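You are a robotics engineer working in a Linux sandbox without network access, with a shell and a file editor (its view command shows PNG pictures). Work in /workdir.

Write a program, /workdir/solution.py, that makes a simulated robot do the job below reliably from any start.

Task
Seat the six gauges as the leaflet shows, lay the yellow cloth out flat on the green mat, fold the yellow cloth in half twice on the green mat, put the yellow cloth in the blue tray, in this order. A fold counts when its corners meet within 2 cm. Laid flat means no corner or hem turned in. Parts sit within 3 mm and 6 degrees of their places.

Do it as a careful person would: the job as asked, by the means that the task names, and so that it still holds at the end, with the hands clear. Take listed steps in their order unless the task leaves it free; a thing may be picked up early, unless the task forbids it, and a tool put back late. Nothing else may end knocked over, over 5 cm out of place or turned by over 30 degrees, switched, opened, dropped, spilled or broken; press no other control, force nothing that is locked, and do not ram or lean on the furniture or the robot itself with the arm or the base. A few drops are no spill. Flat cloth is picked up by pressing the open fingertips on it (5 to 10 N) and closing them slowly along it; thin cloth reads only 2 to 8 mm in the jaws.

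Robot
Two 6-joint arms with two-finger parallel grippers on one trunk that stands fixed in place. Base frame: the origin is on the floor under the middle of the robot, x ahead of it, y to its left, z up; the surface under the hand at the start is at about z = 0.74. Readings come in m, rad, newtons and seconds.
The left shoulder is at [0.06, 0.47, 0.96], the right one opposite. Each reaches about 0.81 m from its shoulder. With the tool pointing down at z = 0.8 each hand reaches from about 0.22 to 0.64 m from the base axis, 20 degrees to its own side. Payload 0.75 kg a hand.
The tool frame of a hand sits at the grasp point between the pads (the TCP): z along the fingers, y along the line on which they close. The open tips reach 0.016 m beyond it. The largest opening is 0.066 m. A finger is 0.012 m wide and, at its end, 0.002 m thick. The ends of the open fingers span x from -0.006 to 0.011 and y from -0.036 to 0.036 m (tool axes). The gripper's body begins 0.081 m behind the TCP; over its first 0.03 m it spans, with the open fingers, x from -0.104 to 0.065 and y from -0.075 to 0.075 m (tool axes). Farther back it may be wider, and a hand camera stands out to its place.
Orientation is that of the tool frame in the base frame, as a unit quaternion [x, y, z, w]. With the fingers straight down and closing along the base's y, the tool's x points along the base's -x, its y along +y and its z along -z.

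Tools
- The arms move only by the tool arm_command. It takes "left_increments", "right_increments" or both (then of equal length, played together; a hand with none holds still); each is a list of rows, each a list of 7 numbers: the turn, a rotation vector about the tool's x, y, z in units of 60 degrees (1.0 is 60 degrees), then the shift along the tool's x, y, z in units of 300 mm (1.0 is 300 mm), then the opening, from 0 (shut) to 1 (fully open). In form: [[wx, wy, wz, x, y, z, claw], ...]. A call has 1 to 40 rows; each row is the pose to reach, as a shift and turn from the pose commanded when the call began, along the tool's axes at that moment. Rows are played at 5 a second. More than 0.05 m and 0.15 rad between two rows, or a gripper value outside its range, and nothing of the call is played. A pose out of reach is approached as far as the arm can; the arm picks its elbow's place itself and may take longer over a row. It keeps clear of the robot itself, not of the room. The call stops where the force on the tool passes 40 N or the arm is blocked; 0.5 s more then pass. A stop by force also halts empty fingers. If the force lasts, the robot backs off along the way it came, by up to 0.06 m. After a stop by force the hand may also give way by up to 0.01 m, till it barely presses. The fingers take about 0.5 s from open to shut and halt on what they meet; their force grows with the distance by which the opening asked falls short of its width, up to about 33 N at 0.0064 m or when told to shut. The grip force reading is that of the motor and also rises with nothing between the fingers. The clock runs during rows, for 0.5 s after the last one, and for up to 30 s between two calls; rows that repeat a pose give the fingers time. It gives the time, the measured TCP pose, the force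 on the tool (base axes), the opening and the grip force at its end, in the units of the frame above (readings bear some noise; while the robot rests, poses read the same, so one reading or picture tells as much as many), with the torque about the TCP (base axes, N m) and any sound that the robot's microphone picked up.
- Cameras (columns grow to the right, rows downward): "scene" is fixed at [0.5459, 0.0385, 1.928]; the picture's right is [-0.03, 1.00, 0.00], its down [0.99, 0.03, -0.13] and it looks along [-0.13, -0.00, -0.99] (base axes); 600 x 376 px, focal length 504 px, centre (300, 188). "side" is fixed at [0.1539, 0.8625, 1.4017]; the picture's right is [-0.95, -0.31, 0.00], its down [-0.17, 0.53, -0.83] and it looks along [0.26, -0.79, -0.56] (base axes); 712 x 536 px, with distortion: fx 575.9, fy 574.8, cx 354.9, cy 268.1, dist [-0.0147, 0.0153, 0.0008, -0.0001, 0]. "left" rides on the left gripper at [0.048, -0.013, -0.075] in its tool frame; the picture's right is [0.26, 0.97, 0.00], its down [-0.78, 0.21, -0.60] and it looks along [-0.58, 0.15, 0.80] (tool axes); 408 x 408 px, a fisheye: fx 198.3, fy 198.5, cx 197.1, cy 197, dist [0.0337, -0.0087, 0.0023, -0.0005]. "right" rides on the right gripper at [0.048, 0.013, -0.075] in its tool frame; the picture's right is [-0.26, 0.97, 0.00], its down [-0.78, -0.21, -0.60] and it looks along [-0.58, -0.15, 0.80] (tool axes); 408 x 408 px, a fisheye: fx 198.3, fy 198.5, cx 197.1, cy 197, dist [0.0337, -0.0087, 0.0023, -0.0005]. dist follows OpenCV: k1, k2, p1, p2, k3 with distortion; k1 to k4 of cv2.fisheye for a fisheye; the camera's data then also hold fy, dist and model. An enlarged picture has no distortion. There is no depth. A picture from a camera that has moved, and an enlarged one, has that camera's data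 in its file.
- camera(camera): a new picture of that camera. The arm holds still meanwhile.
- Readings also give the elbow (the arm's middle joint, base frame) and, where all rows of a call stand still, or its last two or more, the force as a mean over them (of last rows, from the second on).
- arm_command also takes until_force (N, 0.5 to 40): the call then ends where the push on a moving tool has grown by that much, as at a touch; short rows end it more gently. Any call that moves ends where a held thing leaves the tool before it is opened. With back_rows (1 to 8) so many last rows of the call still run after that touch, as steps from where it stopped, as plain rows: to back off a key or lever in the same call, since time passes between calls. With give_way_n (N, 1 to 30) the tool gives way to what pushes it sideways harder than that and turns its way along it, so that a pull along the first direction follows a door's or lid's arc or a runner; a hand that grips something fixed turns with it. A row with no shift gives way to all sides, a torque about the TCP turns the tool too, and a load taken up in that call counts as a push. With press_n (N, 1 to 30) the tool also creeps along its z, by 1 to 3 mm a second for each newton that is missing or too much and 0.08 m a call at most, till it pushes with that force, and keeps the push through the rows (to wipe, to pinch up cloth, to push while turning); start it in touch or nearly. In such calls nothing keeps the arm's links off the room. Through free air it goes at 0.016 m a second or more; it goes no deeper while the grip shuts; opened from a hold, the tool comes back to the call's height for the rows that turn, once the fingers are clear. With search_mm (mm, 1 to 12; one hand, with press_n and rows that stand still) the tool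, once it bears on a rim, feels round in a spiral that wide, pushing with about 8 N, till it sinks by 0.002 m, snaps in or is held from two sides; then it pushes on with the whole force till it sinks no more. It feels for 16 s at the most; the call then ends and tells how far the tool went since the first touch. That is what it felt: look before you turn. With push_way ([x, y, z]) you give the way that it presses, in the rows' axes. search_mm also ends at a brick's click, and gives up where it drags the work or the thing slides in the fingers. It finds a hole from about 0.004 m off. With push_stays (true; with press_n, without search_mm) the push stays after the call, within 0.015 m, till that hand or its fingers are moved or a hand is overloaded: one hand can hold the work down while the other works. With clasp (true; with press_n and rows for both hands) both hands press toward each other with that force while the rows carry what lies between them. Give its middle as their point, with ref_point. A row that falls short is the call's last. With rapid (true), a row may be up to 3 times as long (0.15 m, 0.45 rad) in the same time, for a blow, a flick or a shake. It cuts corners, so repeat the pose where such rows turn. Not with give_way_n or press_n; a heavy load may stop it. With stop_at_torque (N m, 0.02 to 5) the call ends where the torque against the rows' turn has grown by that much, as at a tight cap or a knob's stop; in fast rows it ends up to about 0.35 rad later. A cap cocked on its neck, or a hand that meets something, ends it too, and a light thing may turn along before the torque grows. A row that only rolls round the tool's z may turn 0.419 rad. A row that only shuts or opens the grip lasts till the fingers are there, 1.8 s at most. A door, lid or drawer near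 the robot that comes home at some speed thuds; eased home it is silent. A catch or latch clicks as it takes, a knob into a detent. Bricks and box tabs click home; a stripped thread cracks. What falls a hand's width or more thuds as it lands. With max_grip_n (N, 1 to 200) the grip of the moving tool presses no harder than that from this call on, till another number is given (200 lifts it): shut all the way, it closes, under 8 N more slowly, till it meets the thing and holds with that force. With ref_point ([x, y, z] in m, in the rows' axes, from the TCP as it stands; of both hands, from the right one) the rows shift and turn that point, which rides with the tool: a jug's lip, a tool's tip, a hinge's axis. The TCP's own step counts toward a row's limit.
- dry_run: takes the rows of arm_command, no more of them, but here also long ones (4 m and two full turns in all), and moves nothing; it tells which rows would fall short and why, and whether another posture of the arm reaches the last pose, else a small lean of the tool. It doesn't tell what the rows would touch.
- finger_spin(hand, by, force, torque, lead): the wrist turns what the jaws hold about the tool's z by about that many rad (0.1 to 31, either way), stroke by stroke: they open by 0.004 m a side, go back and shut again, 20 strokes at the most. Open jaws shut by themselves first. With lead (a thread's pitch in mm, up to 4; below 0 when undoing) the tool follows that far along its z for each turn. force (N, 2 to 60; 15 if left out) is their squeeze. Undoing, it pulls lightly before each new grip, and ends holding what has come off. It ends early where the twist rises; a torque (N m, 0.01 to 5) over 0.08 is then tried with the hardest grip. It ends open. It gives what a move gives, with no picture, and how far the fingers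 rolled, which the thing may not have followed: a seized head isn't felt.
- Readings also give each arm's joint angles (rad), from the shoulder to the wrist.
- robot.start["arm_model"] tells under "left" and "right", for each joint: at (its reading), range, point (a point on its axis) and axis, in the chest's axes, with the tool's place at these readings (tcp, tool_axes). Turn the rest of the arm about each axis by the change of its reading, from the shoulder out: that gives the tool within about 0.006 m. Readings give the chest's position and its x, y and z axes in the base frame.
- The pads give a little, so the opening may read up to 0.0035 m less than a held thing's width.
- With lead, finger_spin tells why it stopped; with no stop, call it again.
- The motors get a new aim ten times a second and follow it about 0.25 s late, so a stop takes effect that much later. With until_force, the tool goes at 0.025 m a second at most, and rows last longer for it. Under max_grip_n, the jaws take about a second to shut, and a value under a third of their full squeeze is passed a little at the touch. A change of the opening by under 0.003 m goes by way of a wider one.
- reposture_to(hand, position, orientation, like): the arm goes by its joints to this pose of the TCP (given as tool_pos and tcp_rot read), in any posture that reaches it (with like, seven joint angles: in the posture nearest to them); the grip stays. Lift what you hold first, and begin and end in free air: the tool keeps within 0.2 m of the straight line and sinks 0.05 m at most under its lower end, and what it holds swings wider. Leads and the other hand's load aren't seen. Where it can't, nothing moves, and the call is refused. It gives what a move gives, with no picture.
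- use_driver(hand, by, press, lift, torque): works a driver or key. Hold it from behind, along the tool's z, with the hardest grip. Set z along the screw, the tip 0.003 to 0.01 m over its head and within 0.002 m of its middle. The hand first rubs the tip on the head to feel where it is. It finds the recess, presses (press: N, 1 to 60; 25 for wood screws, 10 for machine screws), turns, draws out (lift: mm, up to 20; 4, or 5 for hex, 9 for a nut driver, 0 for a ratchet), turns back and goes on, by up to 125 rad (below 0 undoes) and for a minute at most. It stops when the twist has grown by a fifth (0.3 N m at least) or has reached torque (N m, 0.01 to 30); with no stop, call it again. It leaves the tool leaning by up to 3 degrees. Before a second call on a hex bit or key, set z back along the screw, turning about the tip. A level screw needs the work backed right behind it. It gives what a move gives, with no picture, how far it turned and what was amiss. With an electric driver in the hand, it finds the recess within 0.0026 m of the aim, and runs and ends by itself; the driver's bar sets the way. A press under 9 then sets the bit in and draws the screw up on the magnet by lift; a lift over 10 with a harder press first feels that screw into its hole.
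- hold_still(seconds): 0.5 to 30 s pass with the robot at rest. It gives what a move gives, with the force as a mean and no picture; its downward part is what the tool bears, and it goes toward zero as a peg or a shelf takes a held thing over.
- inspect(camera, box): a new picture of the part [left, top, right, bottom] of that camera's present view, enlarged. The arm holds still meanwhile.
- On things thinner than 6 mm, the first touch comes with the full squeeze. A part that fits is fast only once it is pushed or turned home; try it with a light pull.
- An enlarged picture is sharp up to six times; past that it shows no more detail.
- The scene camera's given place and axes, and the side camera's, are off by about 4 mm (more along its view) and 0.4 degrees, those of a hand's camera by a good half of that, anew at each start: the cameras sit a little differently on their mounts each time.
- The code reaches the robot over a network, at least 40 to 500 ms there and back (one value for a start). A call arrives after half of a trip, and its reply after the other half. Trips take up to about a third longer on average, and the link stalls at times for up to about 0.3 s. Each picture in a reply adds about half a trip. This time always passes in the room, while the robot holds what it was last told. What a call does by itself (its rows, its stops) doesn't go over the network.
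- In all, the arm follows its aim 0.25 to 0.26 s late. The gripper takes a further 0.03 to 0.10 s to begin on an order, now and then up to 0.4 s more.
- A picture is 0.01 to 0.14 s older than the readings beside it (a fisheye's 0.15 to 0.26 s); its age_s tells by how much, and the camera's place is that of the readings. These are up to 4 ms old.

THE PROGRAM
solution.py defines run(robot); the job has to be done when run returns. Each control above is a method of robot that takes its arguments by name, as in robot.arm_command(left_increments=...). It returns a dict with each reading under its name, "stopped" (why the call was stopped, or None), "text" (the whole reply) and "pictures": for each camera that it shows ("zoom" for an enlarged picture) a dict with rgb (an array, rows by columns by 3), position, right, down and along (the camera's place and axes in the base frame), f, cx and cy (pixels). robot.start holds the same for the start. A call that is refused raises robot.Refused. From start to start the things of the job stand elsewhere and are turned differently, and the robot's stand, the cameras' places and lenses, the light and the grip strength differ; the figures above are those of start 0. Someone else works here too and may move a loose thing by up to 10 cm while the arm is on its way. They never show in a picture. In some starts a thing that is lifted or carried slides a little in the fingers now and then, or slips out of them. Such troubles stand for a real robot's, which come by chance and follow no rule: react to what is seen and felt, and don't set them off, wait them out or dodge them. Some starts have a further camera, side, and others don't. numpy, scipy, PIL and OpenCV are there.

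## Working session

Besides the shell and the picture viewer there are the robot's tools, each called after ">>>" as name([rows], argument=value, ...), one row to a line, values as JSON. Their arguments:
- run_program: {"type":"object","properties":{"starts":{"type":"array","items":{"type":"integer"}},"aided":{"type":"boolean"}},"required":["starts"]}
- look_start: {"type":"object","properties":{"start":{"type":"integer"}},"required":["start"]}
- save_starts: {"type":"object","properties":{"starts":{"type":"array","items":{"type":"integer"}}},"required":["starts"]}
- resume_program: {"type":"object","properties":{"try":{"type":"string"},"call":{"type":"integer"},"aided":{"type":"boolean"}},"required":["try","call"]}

Start 0 reads:
time_s: 0.0
left_tool_pos: [0.3292, 0.1303, 0.9989]
left_tcp_rot: [0.001, 1.0, 0.006, -0.004]
left_ft_force: [-0.2, -0.8, -0.1]
left_torque: [-0.01, -0.05, -0.01]
left_gripper_width: 0.066
left_finger_force: 0.0
left_joint angles: [0.901, 0.272, 0.0, 1.412, 0.0, 1.471, 0.899]
left_elbow: [0.1461, 0.3621, 1.2328]
right_tool_pos: [0.3103, -0.1719, 1.0721]
right_tcp_rot: [0.0, 1.0, -0.004, -0.003]
right_ft_force: [0.0, -0.2, 0.4]
right_torque: [-0.02, 0.07, 0.02]
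right_gripper_width: 0.066
right_finger_force: 0.0
right_joint angles: [0.874, 0.108, 0.0, 1.396, -0.002, 1.648, 0.873]
right_elbow: [0.1189, -0.3999, 1.2518]
chest position: [-0.0001, 0.0001, 0.9601]
chest axes: [[1.0, 0.0, 0.0], [0.0, 1.0, 0.0], [0.0, 0.0, 1.0]]
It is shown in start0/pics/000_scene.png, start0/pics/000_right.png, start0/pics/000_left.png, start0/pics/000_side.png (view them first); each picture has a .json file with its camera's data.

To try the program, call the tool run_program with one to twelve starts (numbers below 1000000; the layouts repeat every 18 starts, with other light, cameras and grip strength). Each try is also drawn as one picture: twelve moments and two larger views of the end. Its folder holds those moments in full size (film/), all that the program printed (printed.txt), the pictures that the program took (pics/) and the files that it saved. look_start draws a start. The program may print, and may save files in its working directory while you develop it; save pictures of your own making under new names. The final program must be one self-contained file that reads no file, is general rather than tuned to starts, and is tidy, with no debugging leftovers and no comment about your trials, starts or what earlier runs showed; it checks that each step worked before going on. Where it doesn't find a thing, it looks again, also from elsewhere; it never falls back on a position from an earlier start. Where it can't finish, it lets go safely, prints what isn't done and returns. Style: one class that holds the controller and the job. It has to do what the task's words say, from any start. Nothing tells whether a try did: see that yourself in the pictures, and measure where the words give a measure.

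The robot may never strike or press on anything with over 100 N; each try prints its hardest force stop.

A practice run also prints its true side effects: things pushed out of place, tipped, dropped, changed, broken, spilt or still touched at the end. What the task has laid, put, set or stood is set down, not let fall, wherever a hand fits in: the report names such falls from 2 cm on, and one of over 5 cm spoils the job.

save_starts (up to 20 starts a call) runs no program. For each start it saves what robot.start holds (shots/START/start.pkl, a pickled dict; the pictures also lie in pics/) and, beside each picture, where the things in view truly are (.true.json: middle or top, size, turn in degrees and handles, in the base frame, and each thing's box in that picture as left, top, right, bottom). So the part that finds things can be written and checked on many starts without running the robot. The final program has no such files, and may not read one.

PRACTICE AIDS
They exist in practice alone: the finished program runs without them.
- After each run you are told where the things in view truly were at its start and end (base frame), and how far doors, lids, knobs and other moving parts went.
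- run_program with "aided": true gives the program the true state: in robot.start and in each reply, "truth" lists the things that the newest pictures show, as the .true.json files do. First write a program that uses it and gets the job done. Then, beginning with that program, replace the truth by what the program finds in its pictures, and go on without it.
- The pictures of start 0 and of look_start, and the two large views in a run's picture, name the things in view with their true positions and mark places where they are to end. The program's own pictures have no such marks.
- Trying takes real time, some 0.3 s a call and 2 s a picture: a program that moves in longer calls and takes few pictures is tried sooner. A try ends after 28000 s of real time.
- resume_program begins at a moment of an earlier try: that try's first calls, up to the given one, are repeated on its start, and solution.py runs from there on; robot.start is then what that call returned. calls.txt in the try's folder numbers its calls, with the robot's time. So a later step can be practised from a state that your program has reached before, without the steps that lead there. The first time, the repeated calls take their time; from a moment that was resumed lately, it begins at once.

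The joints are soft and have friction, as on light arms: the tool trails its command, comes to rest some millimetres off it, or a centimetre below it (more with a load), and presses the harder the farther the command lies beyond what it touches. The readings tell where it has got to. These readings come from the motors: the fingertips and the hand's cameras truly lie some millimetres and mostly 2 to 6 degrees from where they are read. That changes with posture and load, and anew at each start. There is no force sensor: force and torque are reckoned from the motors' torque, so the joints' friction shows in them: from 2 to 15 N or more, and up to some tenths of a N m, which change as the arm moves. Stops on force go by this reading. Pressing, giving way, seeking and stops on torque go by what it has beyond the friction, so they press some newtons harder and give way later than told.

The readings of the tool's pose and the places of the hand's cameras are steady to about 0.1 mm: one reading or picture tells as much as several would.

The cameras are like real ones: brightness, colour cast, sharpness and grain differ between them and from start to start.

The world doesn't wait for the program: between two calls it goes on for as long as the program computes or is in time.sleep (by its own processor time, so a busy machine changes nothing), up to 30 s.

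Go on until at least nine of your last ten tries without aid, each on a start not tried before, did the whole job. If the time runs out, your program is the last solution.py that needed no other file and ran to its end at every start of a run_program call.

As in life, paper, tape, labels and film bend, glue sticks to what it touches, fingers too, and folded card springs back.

```bash
cd /workdir; ls -laR . | head -60; nproc; free -g; python3 --version
```

```text
.:
total 16
drwxr-xr-x  4 agent agent 4096 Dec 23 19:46 .
drwxr-xr-x 22 root  root  4096 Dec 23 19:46 ..
drwxr-xr-x  2 agent agent 4096 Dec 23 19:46 pics
drwxr-xr-x  3 agent agent 4096 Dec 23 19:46 start0

./pics:
total 8
drwxr-xr-x 2 agent agent 4096 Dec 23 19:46 .
drwxr-xr-x 4 agent agent 4096 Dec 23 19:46 ..

./start0:
total 12
drwxr-xr-x 3 agent agent 4096 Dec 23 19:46 .
drwxr-xr-x 4 agent agent 4096 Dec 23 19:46 ..
drwxr-xr-x 2 agent agent 4096 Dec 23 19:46 pics

./start0/pics:
total 1344
drwxr-xr-x 2 agent agent   4096 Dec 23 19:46 .
drwxr-xr-x 3 agent agent   4096 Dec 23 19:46 ..
-rw-r--r-- 1 agent agent    275 Jan  1  1970 000_left.json
-rw-r--r-- 1 agent agent 219244 Jan  1  1970 000_left.png
-rw-r--r-- 1 agent agent    277 Jan  1  1970 000_right.json
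-rw-r--r-- 1 agent agent 266565 Jan  1  1970 000_right.png
-rw-r--r-- 1 agent agent    196 Jan  1  1970 000_scene.json
-rw-r--r-- 1 agent agent 318200 Jan  1  1970 000_scene.png
-rw-r--r-- 1 agent agent    277 Jan  1  1970 000_side.json
-rw-r--r-- 1 agent agent 538229 Jan  1  1970 000_side.png
2
               total        used        free      shared  buff/cache   available
Mem:               3           0           3           0           0           3
Swap:              0           0           0
Python 3.13.15
```

View /workdir/start0/pics/000_scene.png

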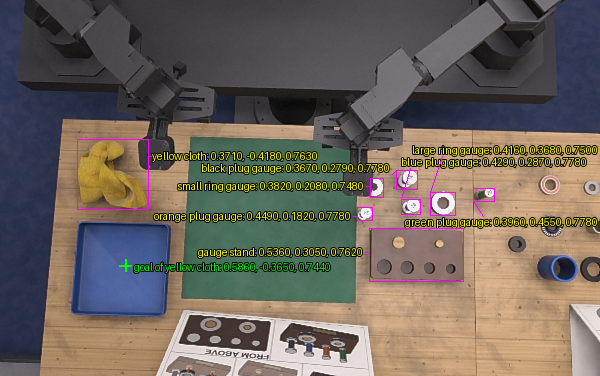

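View /workdir/start0/pics/000_side.png

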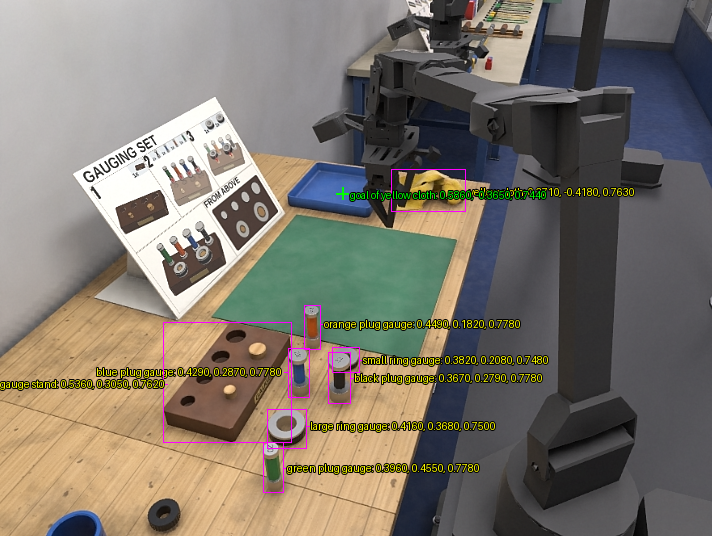

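View /workdir/start0/pics/000_left.png

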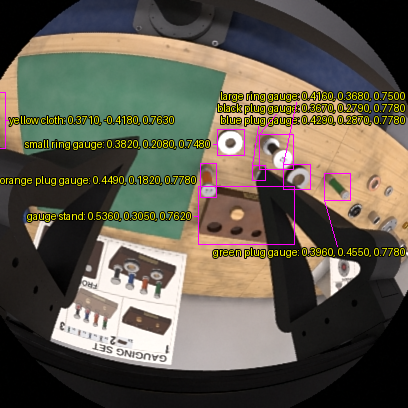

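View /workdir/start0/pics/000_right.png

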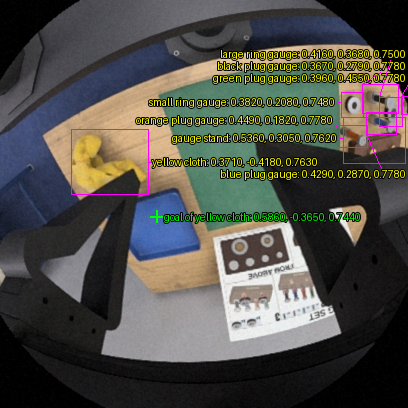

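>>> save_starts(starts=[0,1,2,3,4,5,6,7,8,9,10,11,12,13,14,15,16,17])

```text
shots/0: start.pkl, pics/000_scene.true.json, pics/000_right.true.json, pics/000_left.true.json, pics/000_side.true.json
shots/1: start.pkl, pics/000_scene.true.json, pics/000_right.true.json, pics/000_left.true.json, pics/000_side.true.json
shots/2: start.pkl, pics/000_scene.true.json, pics/000_right.true.json, pics/000_left.true.json, pics/000_side.true.json
shots/3: start.pkl, pics/000_scene.true.json, pics/000_right.true.json, pics/000_left.true.json, pics/000_side.true.json
shots/4: start.pkl, pics/000_scene.true.json, pics/000_right.true.json, pics/000_left.true.json, pics/000_side.true.json
shots/5: start.pkl, pics/000_scene.true.json, pics/000_right.true.json, pics/000_left.true.json, pics/000_side.true.json
shots/6: start.pkl, pics/000_scene.true.json, pics/000_right.true.json, pics/000_left.true.json, pics/000_side.true.json
shots/7: start.pkl, pics/000_scene.true.json, pics/000_right.true.json, pics/000_left.true.json, pics/000_side.true.json
shots/8: start.pkl, pics/000_scene.true.json, pics/000_right.true.json, pics/000_left.true.json, pics/000_side.true.json
shots/9: start.pkl, pics/000_scene.true.json, pics/000_right.true.json, pics/000_left.true.json, pics/000_side.true.json
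shots/10: start.pkl, pics/000_scene.true.json, pics/000_right.true.json, pics/000_left.true.json, pics/000_side.true.json
shots/11: start.pkl, pics/000_scene.true.json, pics/000_right.true.json, pics/000_left.true.json, pics/000_side.true.json
shots/12: start.pkl, pics/000_scene.true.json, pics/000_right.true.json, pics/000_left.true.json, pics/000_side.true.json
shots/13: start.pkl, pics/000_scene.true.json, pics/000_right.true.json, pics/000_left.true.json, pics/000_side.true.json
shots/14: start.pkl, pics/000_scene.true.json, pics/000_right.true.json, pics/000_left.true.json, pics/000_side.true.json
shots/15: start.pkl, pics/000_scene.true.json, pics/000_right.true.json, pics/000_left.true.json, pics/000_side.true.json
shots/16: start.pkl, pics/000_scene.true.json, pics/000_right.true.json, pics/000_left.true.json, pics/000_side.true.json
shots/17: start.pkl, pics/000_scene.true.json, pics/000_right.true.json, pics/000_left.true.json, pics/000_side.true.json
```

```bash
cd /workdir; cat start0/pics/*.json; ls -R shots | head -40
```

```text
{"position": [0.2831, 0.1167, 1.0742], "right": [-0.2538, 0.9672, 0.0139], "down": [0.7814, 0.1965, 0.5922], "along": [0.5701, 0.1612, -0.8056], "f": 198.3, "cx": 197.1, "cy": 197.0, "fy": 198.5, "dist": [0.0337, -0.0087, 0.0023, -0.0005], "model": "fisheye", "age_s": 0.231}{"position": [0.2628, -0.1588, 1.1476], "right": [0.2561, 0.9667, -0.0088], "down": [0.7787, -0.2009, 0.5944], "along": [0.5728, -0.159, -0.8041], "f": 198.3, "cx": 197.1, "cy": 197.0, "fy": 198.5, "dist": [0.0337, -0.0087, 0.0023, -0.0005], "model": "fisheye", "age_s": 0.166}{"position": [0.5459, 0.0385, 1.928], "right": [-0.0277, 0.9996, 0.0], "down": [0.9914, 0.0275, -0.1281], "along": [-0.128, -0.0035, -0.9918], "f": 504.2, "cx": 300.0, "cy": 188.0, "age_s":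 0.027}{"position": [0.1539, 0.8625, 1.4017], "right": [-0.9511, -0.309, 0.0], "down": [-0.1736, 0.5343, -0.8273], "along": [0.2556, -0.7868, -0.5618], "f": 575.9, "cx": 354.9, "cy": 268.1, "fy": 574.8, "dist": [-0.0147, 0.0153, 0.0008, -0.0001, 0], "model": "radial", "age_s": 0.033}shots:
0
1
10
11
12
13
14
15
16
17
2
3
4
5
6
7
8
9

shots/0:
pics
start.pkl

shots/0/pics:
000_left.json
000_left.png
000_left.true.json
000_right.json
000_right.png
000_right.true.json
000_scene.json
000_scene.png
000_scene.true.json
000_side.json
000_side.png
000_side.true.json

shots/1:
pics
```

```bash
cd /workdir; cat shots/0/pics/000_scene.true.json; echo; python3 -c "
import pickle,pprint,numpy as np
s=pickle.load(open('shots/0/start.pkl','rb'))
def sh(d,i=0):
    for k,v in d.items():
        if isinstance(v,dict): print(' '*i,k); sh(v,i+2)
        elif isinstance(v,np.ndarray) and v.size>20: print(' '*i,k,v.shape)
        else: print(' '*i,k,repr(v))
sh(s)
"; pip list 2>/dev/null
```

```text
{"time_s": 0.0, "things": [{"name": "green plug gauge", "centre": [0.396, 0.455, 0.778], "size": [0.02, 0.02, 0.076], "yaw": 117.0, "tilt": 0, "foot_top_z": [0.74, 0.816], "box": [473, 188, 494, 201]}, {"name": "orange plug gauge", "centre": [0.449, 0.182, 0.778], "size": [0.024, 0.024, 0.076], "yaw": -88.0, "tilt": 0, "foot_top_z": [0.74, 0.816], "box": [357, 207, 372, 220]}, {"name": "blue plug gauge", "centre": [0.429, 0.287, 0.778], "size": [0.028, 0.028, 0.076], "yaw": 132.0, "tilt": 0, "foot_top_z": [0.74, 0.816], "box": [401, 199, 420, 214]}, {"name": "black plug gauge", "centre": [0.367, 0.279, 0.778], "size": [0.032, 0.032, 0.076], "yaw": -102.0, "tilt": 0, "foot_top_z": [0.74, 0.816], "box": [396, 170, 417, 189]}, {"name": "small ring gauge", "centre": [0.382, 0.208, 0.748], "size": [0.043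, 0.043, 0.016], "yaw": -111.0, "tilt": 0, "foot_top_z": [0.74, 0.756], "box": [370, 178, 383, 197]}, {"name": "large ring gauge", "centre": [0.416, 0.368, 0.75], "size": [0.053, 0.053, 0.02], "yaw": -20.0, "tilt": 0, "foot_top_z": [0.74, 0.76], "box": [430, 192, 455, 215]}, {"name": "yellow cloth", "centre": [0.371, -0.418, 0.763], "corners": [[0.286, -0.414, 0.754], [0.326, -0.487, 0.742], [0.44, -0.466, 0.757], [0.435, -0.321, 0.741]], "top_z": 0.803, "own_corners": [[0.286, -0.414, 0.754], [0.326, -0.487, 0.742], [0.335, -0.472, 0.775], [0.435, -0.321, 0.741]], "lies_open": 0.2, "box": [77, 139, 148, 209]}, {"name": "green mat", "top": [0.461, -0.03, 0.743], "size": [0.4, 0.38], "yaw": 90.0}, {"name": "cloth tray", "top": [0.586, -0.365, 0.744], "size": [0.202, 0.202], "yaw": -90.0}, {"name": "gauge stand", "centre": [0.536, 0.305, 0.762], "size": [0.208, 0.112, 0.044], "yaw": -90.0, "tilt": 0, "foot_top_z": [0.74, 0.784], "box": [369, 228, 463, 281]}]}
 stopped None
 text 'time_s: 0.0\nleft_tool_pos: [0.3292, 0.1303, 0.9989]\nleft_tcp_rot: [0.001, 1.0, 0.006, -0.004]\nleft_ft_force: [-0.2, -0.8, -0.1]\nleft_torque: [-0.01, -0.05, -0.01]\nleft_gripper_width: 0.066\nleft_finger_force: 0.0\nleft_joint angles: [0.901, 0.272, 0.0, 1.412, 0.0, 1.471, 0.899]\nleft_elbow: [0.1461, 0.3621, 1.2328]\nright_tool_pos: [0.3103, -0.1719, 1.0721]\nright_tcp_rot: [0.0, 1.0, -0.004, -0.003]\nright_ft_force: [0.0, -0.2, 0.4]\nright_torque: [-0.02, 0.07, 0.02]\nright_gripper_width: 0.066\nright_finger_force: 0.0\nright_joint angles: [0.874, 0.108, 0.0, 1.396, -0.002, 1.648, 0.873]\nright_elbow: [0.1189, -0.3999, 1.2518]\nchest position: [-0.0001, 0.0001, 0.9601]\nchest axes: [[1.0, 0.0, 0.0], [0.0, 1.0, 0.0], [0.0, 0.0, 1.0]]'
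 time_s 0.0
 left_tool_pos [0.3292, 0.1303, 0.9989]
 left_tcp_rot [0.001, 1.0, 0.006, -0.004]
 left_ft_force [-0.2, -0.8, -0.1]
 left_torque [-0.01, -0.05, -0.01]
 left_gripper_width 0.066
 left_finger_force 0.0
 left_joint angles [0.901, 0.272, 0.0, 1.412, 0.0, 1.471, 0.899]
 left_elbow [0.1461, 0.3621, 1.2328]
 right_tool_pos [0.3103, -0.1719, 1.0721]
 right_tcp_rot [0.0, 1.0, -0.004, -0.003]
 right_ft_force [0.0, -0.2, 0.4]
 right_torque [-0.02, 0.07, 0.02]
 right_gripper_width 0.066
 right_finger_force 0.0
 right_joint angles [0.874, 0.108, 0.0, 1.396, -0.002, 1.648, 0.873]
 right_elbow [0.1189, -0.3999, 1.2518]
 chest position [-0.0001, 0.0001, 0.9601]
 chest axes [[1.0, 0.0, 0.0], [0.0, 1.0, 0.0], [0.0, 0.0, 1.0]]
 pictures
   scene
     position array([0.5459, 0.0385, 1.928 ])
     right array([-0.0277,  0.9996,  0.    ])
     down array([ 0.9914,  0.0275, -0.1281])
     along array([-0.128 , -0.0035, -0.9918])
     f 504.2
     cx 300.0
     cy 188.0
     age_s 0.027
     rgb (376, 600, 3)
   right
     position array([ 0.2628, -0.1588,  1.1476])
     right array([ 0.2561,  0.9667, -0.0088])
     down array([ 0.7787, -0.2009,  0.5944])
     along array([ 0.5728, -0.159 , -0.8041])
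     f 198.3
     cx 197.1
     cy 197.0
     fy 198.5
     dist array([ 0.0337, -0.0087,  0.0023, -0.0005])
     model 'fisheye'
     age_s 0.166
     rgb (408, 408, 3)
   left
     position array([0.2831, 0.1167, 1.0742])
     right array([-0.2538,  0.9672,  0.0139])
     down array([0.7814, 0.1965, 0.5922])
     along array([ 0.5701,  0.1612, -0.8056])
     f 198.3
     cx 197.1
     cy 197.0
     fy 198.5
     dist array([ 0.0337, -0.0087,  0.0023, -0.0005])
     model 'fisheye'
     age_s 0.231
     rgb (408, 408, 3)
   side
     position array([0.1539, 0.8625, 1.4017])
     right array([-0.9511, -0.309 ,  0.    ])
     down array([-0.1736,  0.5343, -0.8273])
     along array([ 0.2556, -0.7868, -0.5618])
     f 575.9
     cx 354.9
     cy 268.1
     fy 574.8
     dist array([-0.0147,  0.0153,  0.0008, -0.0001,  0.    ])
     model 'radial'
     age_s 0.033
     rgb (536, 712, 3)
 arm_model
   left
     at [0.90059, 0.27279, 0.0, 1.41215, -0.00035, 1.47096, 0.89832]
     range [[-3.05433, 3.05433], [-1.81514, 1.22173], [0.0, 0.0], [0.03491, 3.10669], [-3.05433, 3.05433], [-1.8326, 2.19911], [-3.05433, 3.05433]]
     point [[0.06, 0.47, -0.048], [0.06, 0.47, 0.0], [0.06, 0.47, 0.0], [0.1458, 0.3617, 0.2729], [0.2693, 0.206, 0.25], [0.331, 0.1281, 0.2386], [0.3301, 0.1293, 0.1339]]
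     axis [[0.0, 0.0, -1.0], [0.7837, 0.6212, 0.0], [0.0, 0.0, 0.0], [0.7837, 0.6212, 0.0], [-0.6171, 0.7786, 0.114], [0.7837, 0.6211, 0.0003], [0.0087, -0.0114, 0.9999]]
     slides [False, False, False, False, False, False, False]
     tcp [0.3293, 0.1304, 0.0389]
     tool_axes [[-1.0, 0.0015, 0.0079], [0.0016, 0.9999, 0.0114], [-0.0079, 0.0114, -0.9999]]
   right
     at [0.87371, 0.10873, 0.0, 1.39539, -0.0014, 1.64742, 0.87232]
     range [[-3.05433, 3.05433], [-1.81514, 1.22173], [0.0, 0.0], [0.03491, 3.10669], [-3.05433, 3.05433], [-1.8326, 2.19911], [-3.05433, 3.05433]]
     point [[0.06, -0.47, -0.0481], [0.06, -0.47, 0.0], [0.06, -0.47, 0.0], [0.1189, -0.3997, 0.2918], [0.247, -0.2467, 0.3051], [0.3111, -0.1702, 0.3118], [0.3105, -0.1711, 0.207]]
     axis [[0.0, 0.0, 1.0], [-0.7667, 0.642, 0.0], [0.0, 0.0, 0.0], [-0.7667, 0.642, 0.0], [0.6406, 0.765, 0.0666], [-0.7666, 0.6421, -0.0015], [-0.0052, -0.0085, -1.0]]
     slides [False, False, False, False, False, False, False]
     tcp [0.3101, -0.1719, 0.112]
     tool_axes [[-1.0, -0.0004, 0.0044], [-0.0005, 1.0, -0.0085], [-0.0044, -0.0085, -1.0]]
```

```bash
cd /workdir; mkdir -p tmp; python3 -c "
import cv2,numpy as np
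ims=[cv2.imread(f'shots/{i}/pics/000_scene.png') for i in range(18)]
print([i.shape for i in ims])
for k in range(2):
    rows=[np.hstack(ims[k*9+r*3:k*9+r*3+3]) for r in range(3)]
    cv2.imwrite(f'tmp/scenes{k}.png',np.vstack(rows))
"
```

```text
[(376, 600, 3), (376, 600, 3), (376, 600, 3), (376, 600, 3), (376, 600, 3), (376, 600, 3), (376, 600, 3), (376, 600, 3), (376, 600, 3), (376, 600, 3), (376, 600, 3), (376, 600, 3), (376, 600, 3), (376, 600, 3), (376, 600, 3), (376, 600, 3), (376, 600, 3), (376, 600, 3)]
```

View /workdir/tmp/scenes0.png

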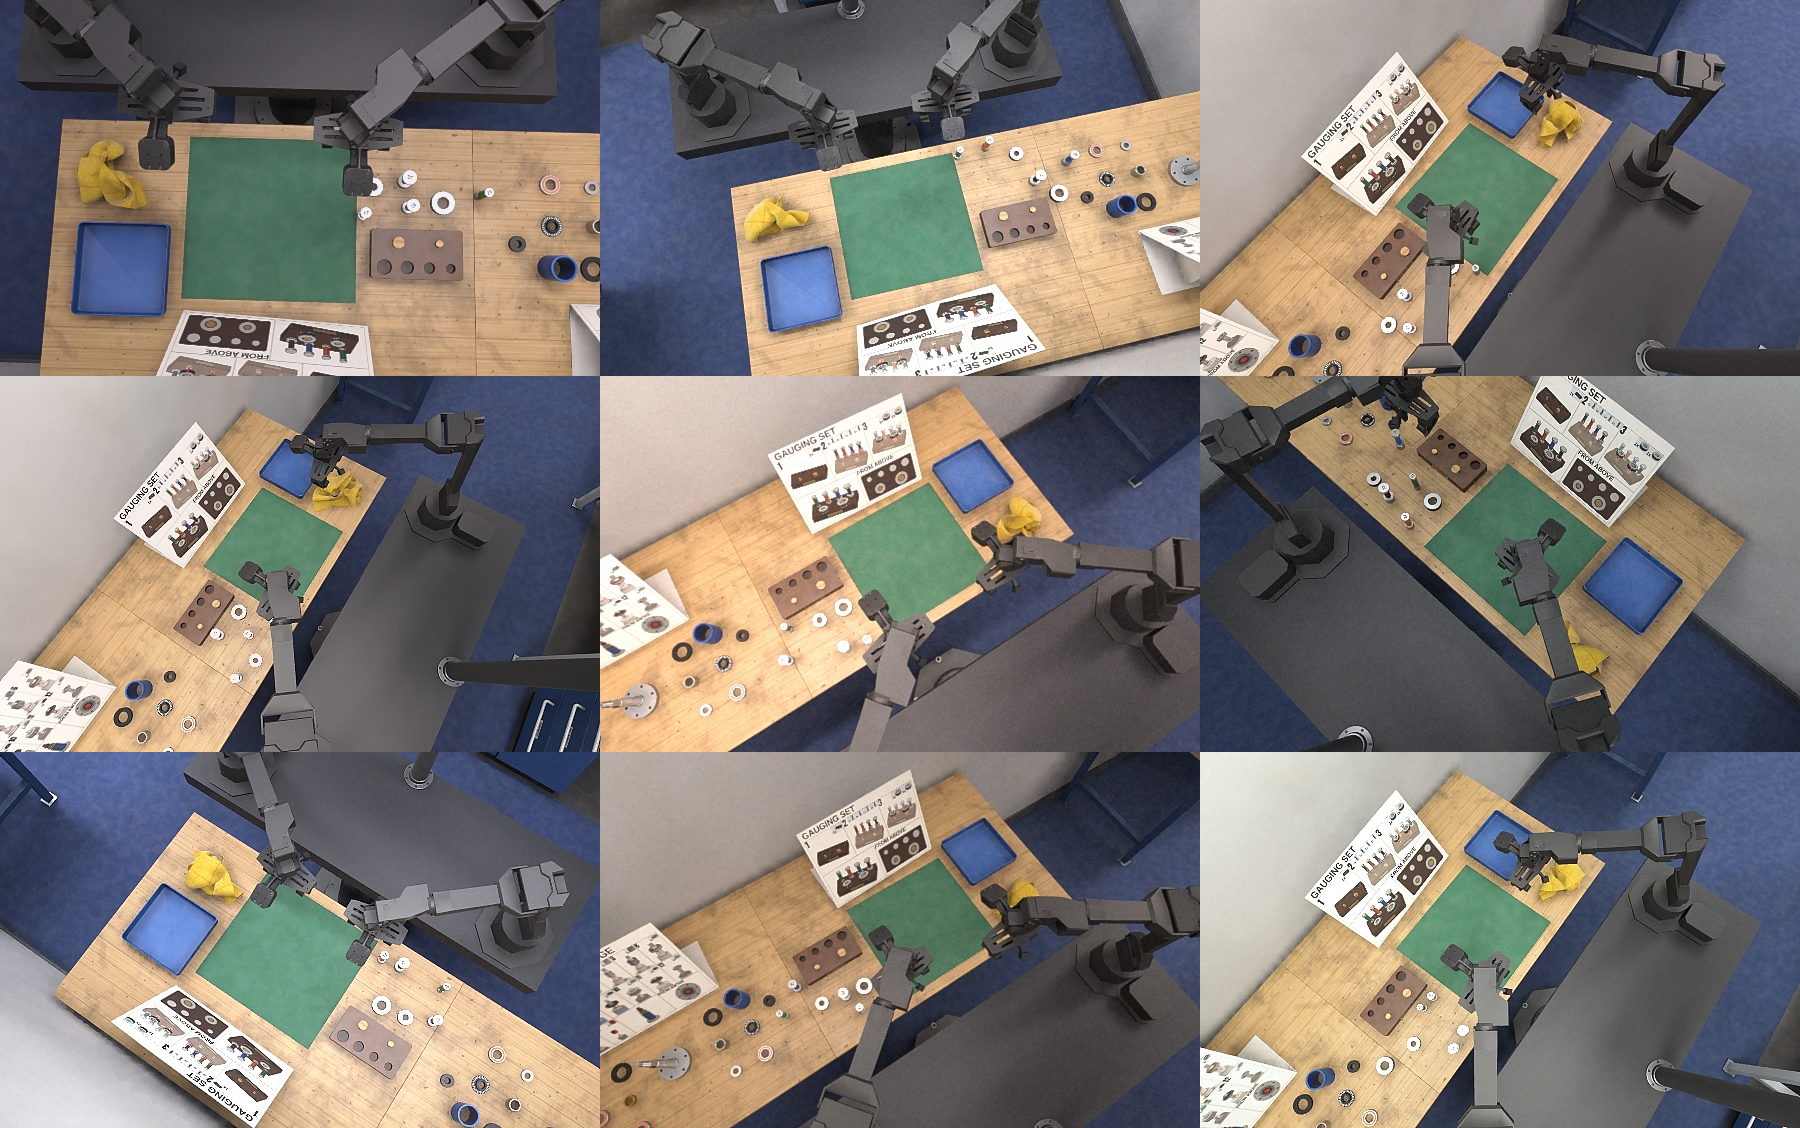

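View /workdir/tmp/scenes1.png

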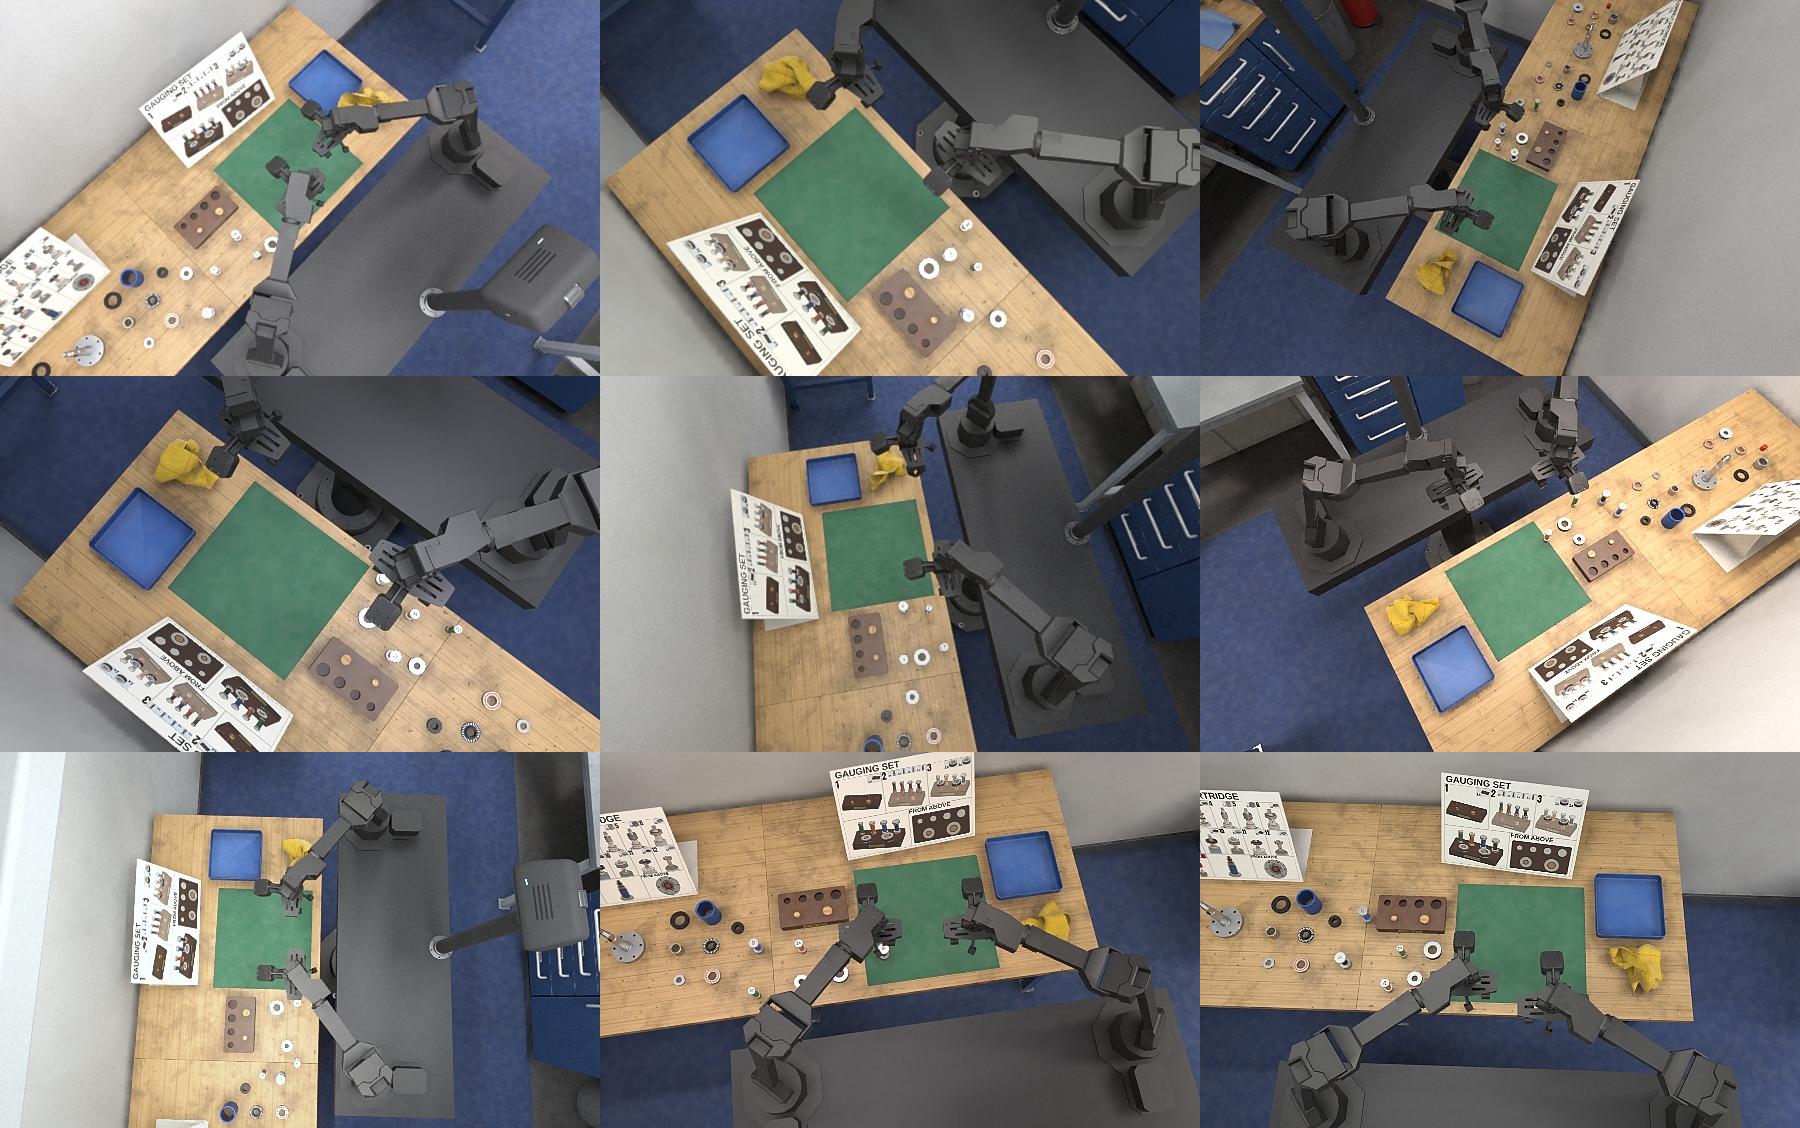

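```bash
cd /workdir; python3 -c "
import json,pickle
for i in range(18):
    t=json.load(open(f'shots/{i}/pics/000_scene.true.json'))
    s=pickle.load(open(f'shots/{i}/start.pkl','rb'))
    print('==',i,list(s['pictures']),s['pictures']['scene']['position'],s['pictures']['scene']['f'],s['left_tool_pos'],s['right_tool_pos'])
    o=''
    for h in t['things']:
        n=h['name'].replace(' gauge','').replace(' plug','')
        p=h.get('centre',h.get('top'))
        o+=f\"{n}:{p} {[round(x*1000) for x in h.get('size',[])]} {h.get('yaw','') if 'gauge' not in h['name'][-5:] else ''} {h.get('lies_open','')}| \"
    print(o.replace('0.','.').replace(', ',','))
"; python3 -c "import numpy,scipy,cv2,PIL;print(numpy.__version__,scipy.__version__,cv2.__version__,PIL.__version__)"; python3 -c "import matplotlib"; python3 -c "import mujoco"; which gcc g++ cc
```

```text
== 0 ['scene', 'right', 'left', 'side'] [0.5459 0.0385 1.928 ] 504.2 [0.3292, 0.1303, 0.9989] [0.3103, -0.1719, 1.0721]
green:[.396,.455,.778] [20,20,76]  | orange:[.449,.182,.778] [24,24,76]  | blue:[.429,.287,.778] [28,28,76]  | black:[.367,.279,.778] [32,32,76]  | small ring:[.382,.208,.748] [43,43,16]  | large ring:[.416,.368,.75] [53,53,20]  | yellow cloth:[.371,-.418,.763] []  .2| green mat:[.461,-.03,.743] [400,380] 9.0 | cloth tray:[.586,-.365,.744] [202,202] -9.0 | gauge stand:[.536,.305,.762] [208,112,44] -9.0 | 
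== 1 ['scene', 'right', 'left', 'side'] [ 0.7079 -0.036   1.9346] 394.8 [0.3177, 0.1572, 1.0407] [0.3293, -0.13, 1.0449]
green:[.341,.231,.778] [20,20,76]  | orange:[.33,.326,.778] [24,24,76]  | blue:[.43,.564,.778] [28,28,76]  | black:[.47,.445,.778] [32,32,76]  | small ring:[.372,.417,.748] [43,43,16]  | large ring:[.526,.507,.75] [53,53,20]  | yellow cloth:[.414,-.378,.759] []  .19| green mat:[.511,.02,.743] [400,380] 9.0 | cloth tray:[.636,-.315,.744] [202,202] -9.0 | gauge stand:[.586,.355,.762] [208,112,44] -9.0 | 
== 2 ['scene', 'right', 'left', 'side'] [0.1249 0.2045 1.8766] 370.7 [0.3464, 0.0698, 0.9817] [0.3908, -0.346, 1.0536]
green:[.304,.08,.778] [20,20,76]  | orange:[.355,.314,.778] [24,24,76]  | blue:[.424,.256,.778] [28,28,76]  | black:[.32,.217,.778] [32,32,76]  | small ring:[.415,.347,.748] [43,43,16]  | large ring:[.379,.111,.75] [53,53,20]  | yellow cloth:[.389,-.525,.76] []  .23| green mat:[.461,-.13,.743] [400,380] 9.0 | cloth tray:[.586,-.465,.744] [202,202] -9.0 | gauge stand:[.536,.205,.762] [208,112,44] -9.0 | blue tray:[.586,-.465,.755] [208,208,30] -9.0 | 
== 3 ['scene', 'right', 'left', 'side'] [0.2059 0.2412 1.8716] 314.4 [0.337, 0.1088, 0.9843] [0.4328, -0.298, 0.9981]
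green:[.359,.158,.778] [20,20,76]  | orange:[.404,.238,.778] [24,24,76]  | blue:[.359,.373,.778] [28,28,76]  | black:[.493,.293,.778] [32,32,76]  | small ring:[.341,.296,.748] [43,43,16]  | large ring:[.483,.192,.75] [53,53,20]  | yellow cloth:[.414,-.431,.757] []  .28| green mat:[.511,-.08,.743] [400,380] 9.0 | cloth tray:[.636,-.415,.744] [202,202] -9.0 | blue tray:[.636,-.415,.755] [208,208,30] -9.0 | gauge stand:[.586,.255,.762] [208,112,44] -9.0 | 
== 4 ['scene', 'right', 'left', 'side'] [0.2683 0.1944 1.8937] 371.7 [0.3133, 0.1656, 1.0613] [0.3286, -0.1325, 1.0013]
green:[.548,.408,.778] [20,20,76]  | orange:[.392,.222,.778] [24,24,76]  | blue:[.465,.452,.778] [28,28,76]  | black:[.409,.29,.778] [32,32,76]  | small ring:[.524,.318,.748] [43,43,16]  | large ring:[.52,.236,.75] [53,53,20]  | yellow cloth:[.467,-.405,.766] []  .19| green mat:[.561,-.03,.743] [400,380] 9.0 | cloth tray:[.686,-.365,.744] [202,202] -9.0 | 
== 5 ['scene', 'right', 'left', 'side'] [ 0.1203 -0.1676  1.8815] 400.7 [0.4378, 0.3853, 1.0563] [0.3498, -0.0509, 0.9582]
green:[.396,.424,.778] [20,20,76]  | orange:[.29,.345,.778] [24,24,76]  | blue:[.466,.57,.778] [28,28,76]  | black:[.312,.459,.778] [32,32,76]  | small ring:[.324,.541,.748] [43,43,16]  | large ring:[.391,.348,.75] [53,53,20]  | yellow cloth:[.32,-.278,.762] []  .21| green mat:[.461,.07,.743] [400,380] 9.0 | cloth tray:[.586,-.265,.744] [202,202] -9.0 | gauge stand:[.536,.405,.762] [208,112,44] -9.0 | blue tray:[.586,-.265,.755] [208,208,30] -9.0 | knurled spindle nut:[.506,.64,.749] [38,38,17] -9.0 | 
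== 6 ['scene', 'right', 'left', 'side'] [0.6869 0.1665 2.244 ] 516.5 [0.3267, 0.1355, 0.9961] [0.3401, -0.0972, 1.0082]
green:[.294,.396,.778] [20,20,76]  | orange:[.315,.206,.778] [24,24,76]  | blue:[.388,.422,.778] [28,28,76]  | black:[.303,.262,.778] [32,32,76]  | small ring:[.421,.352,.748] [43,43,16]  | large ring:[.43,.277,.75] [53,53,20]  | yellow cloth:[.384,-.366,.762] []  .21| green mat:[.461,-.03,.743] [400,380] 9.0 | cloth tray:[.586,-.365,.744] [202,202] -9.0 | gauge stand:[.536,.305,.762] [208,112,44] -9.0 | 
== 7 ['scene', 'right', 'left', 'side'] [0.1832 0.2257 1.8967] 351.4 [0.3341, 0.1169, 1.0123] [0.262, -0.125, 1.0768]
green:[.484,.467,.778] [20,20,76]  | orange:[.368,.253,.778] [24,24,76]  | blue:[.544,.392,.778] [28,28,76]  | black:[.435,.273,.778] [32,32,76]  | small ring:[.456,.35,.748] [43,43,16]  | large ring:[.429,.206,.75] [53,53,20]  | yellow cloth:[.392,-.421,.762] []  .2| green mat:[.511,-.08,.743] [400,380] 9.0 | cloth tray:[.636,-.415,.744] [202,202] -9.0 | gauge stand:[.586,.255,.762] [208,112,44] -9.0 | 
== 8 ['scene', 'right', 'left', 'side'] [0.2475 0.1762 1.9161] 345.9 [0.3359, 0.1125, 1.0356] [0.4325, -0.2271, 0.98]
green:[.49,.268,.778] [20,20,76]  | orange:[.486,.221,.778] [24,24,76]  | blue:[.332,.305,.778] [28,28,76]  | black:[.34,.245,.778] [32,32,76]  | small ring:[.446,.375,.748] [43,43,16]  | large ring:[.476,.478,.75] [53,53,20]  | yellow cloth:[.382,-.397,.761] []  .2| green mat:[.511,-.03,.743] [400,380] 9.0 | cloth tray:[.636,-.365,.744] [202,202] -9.0 | blue tray:[.636,-.365,.755] [208,208,30] -9.0 | gauge stand:[.586,.305,.762] [208,112,44] -9.0 | 
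== 9 ['scene', 'right', 'left', 'side'] [0.0845 0.3088 2.2697] 441.8 [0.276, 0.0903, 1.0834] [0.3379, -0.107, 1.0447]
green:[.307,.277,.778] [20,20,76]  | orange:[.371,.408,.778] [24,24,76]  | blue:[.406,.279,.778] [28,28,76]  | black:[.29,.517,.778] [32,32,76]  | small ring:[.443,.486,.748] [43,43,16]  | large ring:[.301,.215,.75] [53,53,20]  | yellow cloth:[.4,-.42,.763] []  .25| green mat:[.461,-.03,.743] [400,380] 9.0 | cloth tray:[.586,-.365,.744] [202,202] -9.0 | 
== 10 ['scene', 'right', 'left', 'side'] [0.5956 0.2025 1.9356] 433.9 [0.3323, 0.1221, 1.0026] [0.3857, -0.1618, 0.9857]
green:[.439,.33,.778] [20,20,76]  | orange:[.383,.235,.778] [24,24,76]  | blue:[.54,.399,.778] [28,28,76]  | black:[.468,.26,.778] [32,32,76]  | small ring:[.485,.468,.748] [43,43,16]  | large ring:[.53,.251,.75] [53,53,20]  | yellow cloth:[.457,-.421,.761] []  .21| green mat:[.561,-.03,.743] [400,380] 9.0 | cloth tray:[.686,-.365,.744] [202,202] -9.0 | gauge stand:[.636,.305,.762] [208,112,44] -9.0 | blue tray:[.686,-.365,.755] [208,208,30] -9.0 | 
== 11 ['scene', 'right', 'left', 'side'] [ 0.5928 -0.3277  1.8894] 283.6 [0.3301, 0.1281, 0.9993] [0.393, -0.2139, 0.9888]
green:[.415,.409,.778] [20,20,76]  | orange:[.345,.155,.778] [24,24,76]  | blue:[.331,.231,.778] [28,28,76]  | black:[.43,.14,.778] [32,32,76]  | small ring:[.335,.406,.748] [43,43,16]  | large ring:[.422,.241,.75] [53,53,20]  | yellow cloth:[.362,-.429,.763] []  .2| green mat:[.461,-.08,.743] [400,380] 9.0 | cloth tray:[.586,-.415,.744] [202,202] -9.0 | gauge stand:[.536,.255,.762] [208,112,44] -9.0 | blue tray:[.586,-.415,.755] [208,208,30] -9.0 | 
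== 12 ['scene', 'right', 'left', 'side'] [0.5752 0.1835 1.9292] 443.9 [0.375, 0.2714, 1.0852] [0.3345, -0.1165, 1.0528]
green:[.332,.485,.778] [20,20,76]  | orange:[.366,.378,.778] [24,24,76]  | blue:[.48,.399,.778] [28,28,76]  | black:[.334,.264,.778] [32,32,76]  | small ring:[.461,.469,.748] [43,43,16]  | large ring:[.438,.297,.75] [53,53,20]  | yellow cloth:[.408,-.368,.761] []  .19| green mat:[.511,.02,.743] [400,380] 9.0 | cloth tray:[.636,-.315,.744] [202,202] -9.0 | gauge stand:[.586,.355,.762] [208,112,44] -9.0 | 
== 13 ['scene', 'right', 'left', 'side'] [0.4769 0.3376 1.9028] 322.5 [0.3284, 0.1332, 1.0296] [0.3566, -0.2192, 1.0678]
green:[.359,.174,.778] [20,20,76]  | orange:[.333,.308,.778] [24,24,76]  | blue:[.471,.324,.778] [28,28,76]  | black:[.445,.153,.778] [32,32,76]  | small ring:[.463,.446,.748] [43,43,16]  | large ring:[.409,.326,.75] [53,53,20]  | yellow cloth:[.409,-.432,.763] []  .19| green mat:[.511,-.08,.743] [400,380] 9.0 | cloth tray:[.636,-.415,.744] [202,202] -9.0 | gauge stand:[.586,.255,.762] [208,112,44] -9.0 | 
== 14 ['scene', 'right', 'left', 'side'] [ 0.741  -0.195   1.8747] 319.6 [0.3593, 0.2147, 1.0591] [0.2852, -0.0546, 1.0854]
green:[.35,.393,.778] [20,20,76]  | orange:[.418,.213,.781] [24,24,76]  | blue:[.476,.512,.778] [28,28,76]  | black:[.399,.496,.778] [32,32,76]  | small ring:[.483,.32,.748] [43,43,16]  | large ring:[.402,.31,.75] [53,53,20]  | yellow cloth:[.394,-.362,.764] []  .21| green mat:[.511,.02,.743] [400,380] 9.0 | cloth tray:[.636,-.315,.744] [202,202] -9.0 | gauge stand:[.586,.355,.762] [208,112,44] -9.0 | 
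== 15 ['scene', 'right', 'left', 'side'] [0.317  0.1977 2.2906] 394.6 [0.3281, 0.1348, 1.029] [0.3356, -0.1136, 1.0501]
green:[.438,.48,.778] [20,20,76]  | orange:[.315,.436,.778] [24,24,76]  | blue:[.32,.218,.778] [28,28,76]  | black:[.373,.492,.778] [32,32,76]  | small ring:[.355,.381,.748] [43,43,16]  | large ring:[.399,.239,.75] [53,53,20]  | yellow cloth:[.332,-.375,.765] []  .18| green mat:[.461,-.03,.743] [400,380] 9.0 | cloth tray:[.586,-.365,.744] [202,202] -9.0 | gauge stand:[.536,.305,.762] [208,112,44] -9.0 | 
== 16 ['scene', 'right', 'left', 'side'] [-0.0249  0.1734  2.2418] 516.5 [0.3716, 0.1918, 0.9862] [0.3471, -0.0687, 1.0104]
green:[.338,.542,.778] [20,20,76]  | orange:[.459,.4,.778] [24,24,76]  | blue:[.478,.529,.778] [28,28,76]  | black:[.407,.159,.781] [32,32,76]  | small ring:[.359,.411,.748] [43,43,16]  | large ring:[.369,.298,.75] [53,53,20]  | yellow cloth:[.426,-.344,.762] []  .2| green mat:[.511,.02,.743] [400,380] 9.0 | cloth tray:[.636,-.315,.744] [202,202] -9.0 | gauge stand:[.586,.355,.762] [208,112,44] -9.0 | 
== 17 ['scene', 'right', 'left', 'side'] [0.047  0.021  2.2353] 516.5 [0.3356, 0.1122, 1.0229] [0.2753, -0.0912, 1.0765]
green:[.506,.319,.778] [20,20,76]  | orange:[.402,.352,.778] [24,24,76]  | blue:[.618,.44,.778] [28,28,76]  | black:[.472,.488,.778] [32,32,76]  | small ring:[.433,.279,.748] [43,43,16]  | large ring:[.522,.233,.75] [53,53,20]  | yellow cloth:[.497,-.386,.764] []  .19| green mat:[.561,-.03,.743] [400,380] 9.0 | cloth tray:[.686,-.365,.744] [202,202] -9.0 | gauge stand:[.636,.305,.762] [208,112,44] -9.0 | 
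2.3.5 1.16.1 4.12.0 12.3.0Traceback (most recent call last):
  File "<string>", line 1, in <module>
    import matplotlib
ModuleNotFoundError: No module named 'matplotlib'
which: no gcc in (/usr/local/sbin:/usr/local/bin:/usr/sbin:/usr/bin:/sbin:/bin)
which: no g++ in (/usr/local/sbin:/usr/local/bin:/usr/sbin:/usr/bin:/sbin:/bin)
which: no cc in (/usr/local/sbin:/usr/local/bin:/usr/sbin:/usr/bin:/sbin:/bin)
```

```bash
cd /workdir; python3 -c "
import cv2,numpy as np
ims=[cv2.imread(f'shots/{i}/pics/000_side.png') for i in range(18)]
print([i.shape for i in ims])
ims=[cv2.resize(i,(534,402),interpolation=cv2.INTER_AREA) for i in ims]
for k in range(2):
    rows=[np.hstack(ims[k*9+r*3:k*9+r*3+3]) for r in range(3)]
    cv2.imwrite(f'tmp/sides{k}.png',np.vstack(rows))
"
cat > solution.py <<'EOF'
import numpy as np, time, os, sys
def run(robot):
    print(os.getcwd(), sys.version)
    t=time.time()
    r=robot.inspect(camera='side', box=[60,90,300,330])
    print(r['text']); print({k:v for k,v in r['pictures']['zoom'].items() if k!='rgb'}, r['pictures']['zoom']['rgb'].shape, time.time()-t)
    r=robot.inspect(camera='side', box=[150,290,380,500])
    r=robot.inspect(camera='scene', box=[350,160,510,290])
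    print({k:v for k,v in r['pictures']['zoom'].items() if k!='rgb'}, r['pictures']['zoom']['rgb'].shape)
    r=robot.inspect(camera='scene', box=[60,120,170,230])
    print({k:v for k,v in r['pictures']['zoom'].items() if k!='rgb'}, r['pictures']['zoom']['rgb'].shape)
    r=robot.inspect(camera='left', box=[180,110,360,260])
    print({k:v for k,v in r['pictures']['zoom'].items() if k!='rgb'}, r['pictures']['zoom']['rgb'].shape)
    r=robot.inspect(camera='scene', box=[0,0,600,376])
    print({k:v for k,v in r['pictures']['zoom'].items() if k!='rgb'}, r['pictures']['zoom']['rgb'].shape)
    t=time.time()
    r=robot.arm_command(left_increments=[[0,0,0,0,0,-0.05,1]]*2)
    print(r['text'], list(r), list(r['pictures']), time.time()-t)
    r=robot.dry_run(left_increments=[[0,0,0,-1.5,0,0,1]])
    print(r)
    r=robot.hold_still(seconds=0.5)
    print(r)
    r=robot.camera(camera='left')
    print(r['text'], list(r))
    print(dir(robot))
EOF
```

```text
[(536, 712, 3), (536, 712, 3), (536, 712, 3), (536, 712, 3), (536, 712, 3), (536, 712, 3), (536, 712, 3), (536, 712, 3), (536, 712, 3), (536, 712, 3), (536, 712, 3), (536, 712, 3), (536, 712, 3), (536, 712, 3), (536, 712, 3), (536, 712, 3), (536, 712, 3), (536, 712, 3)]
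```

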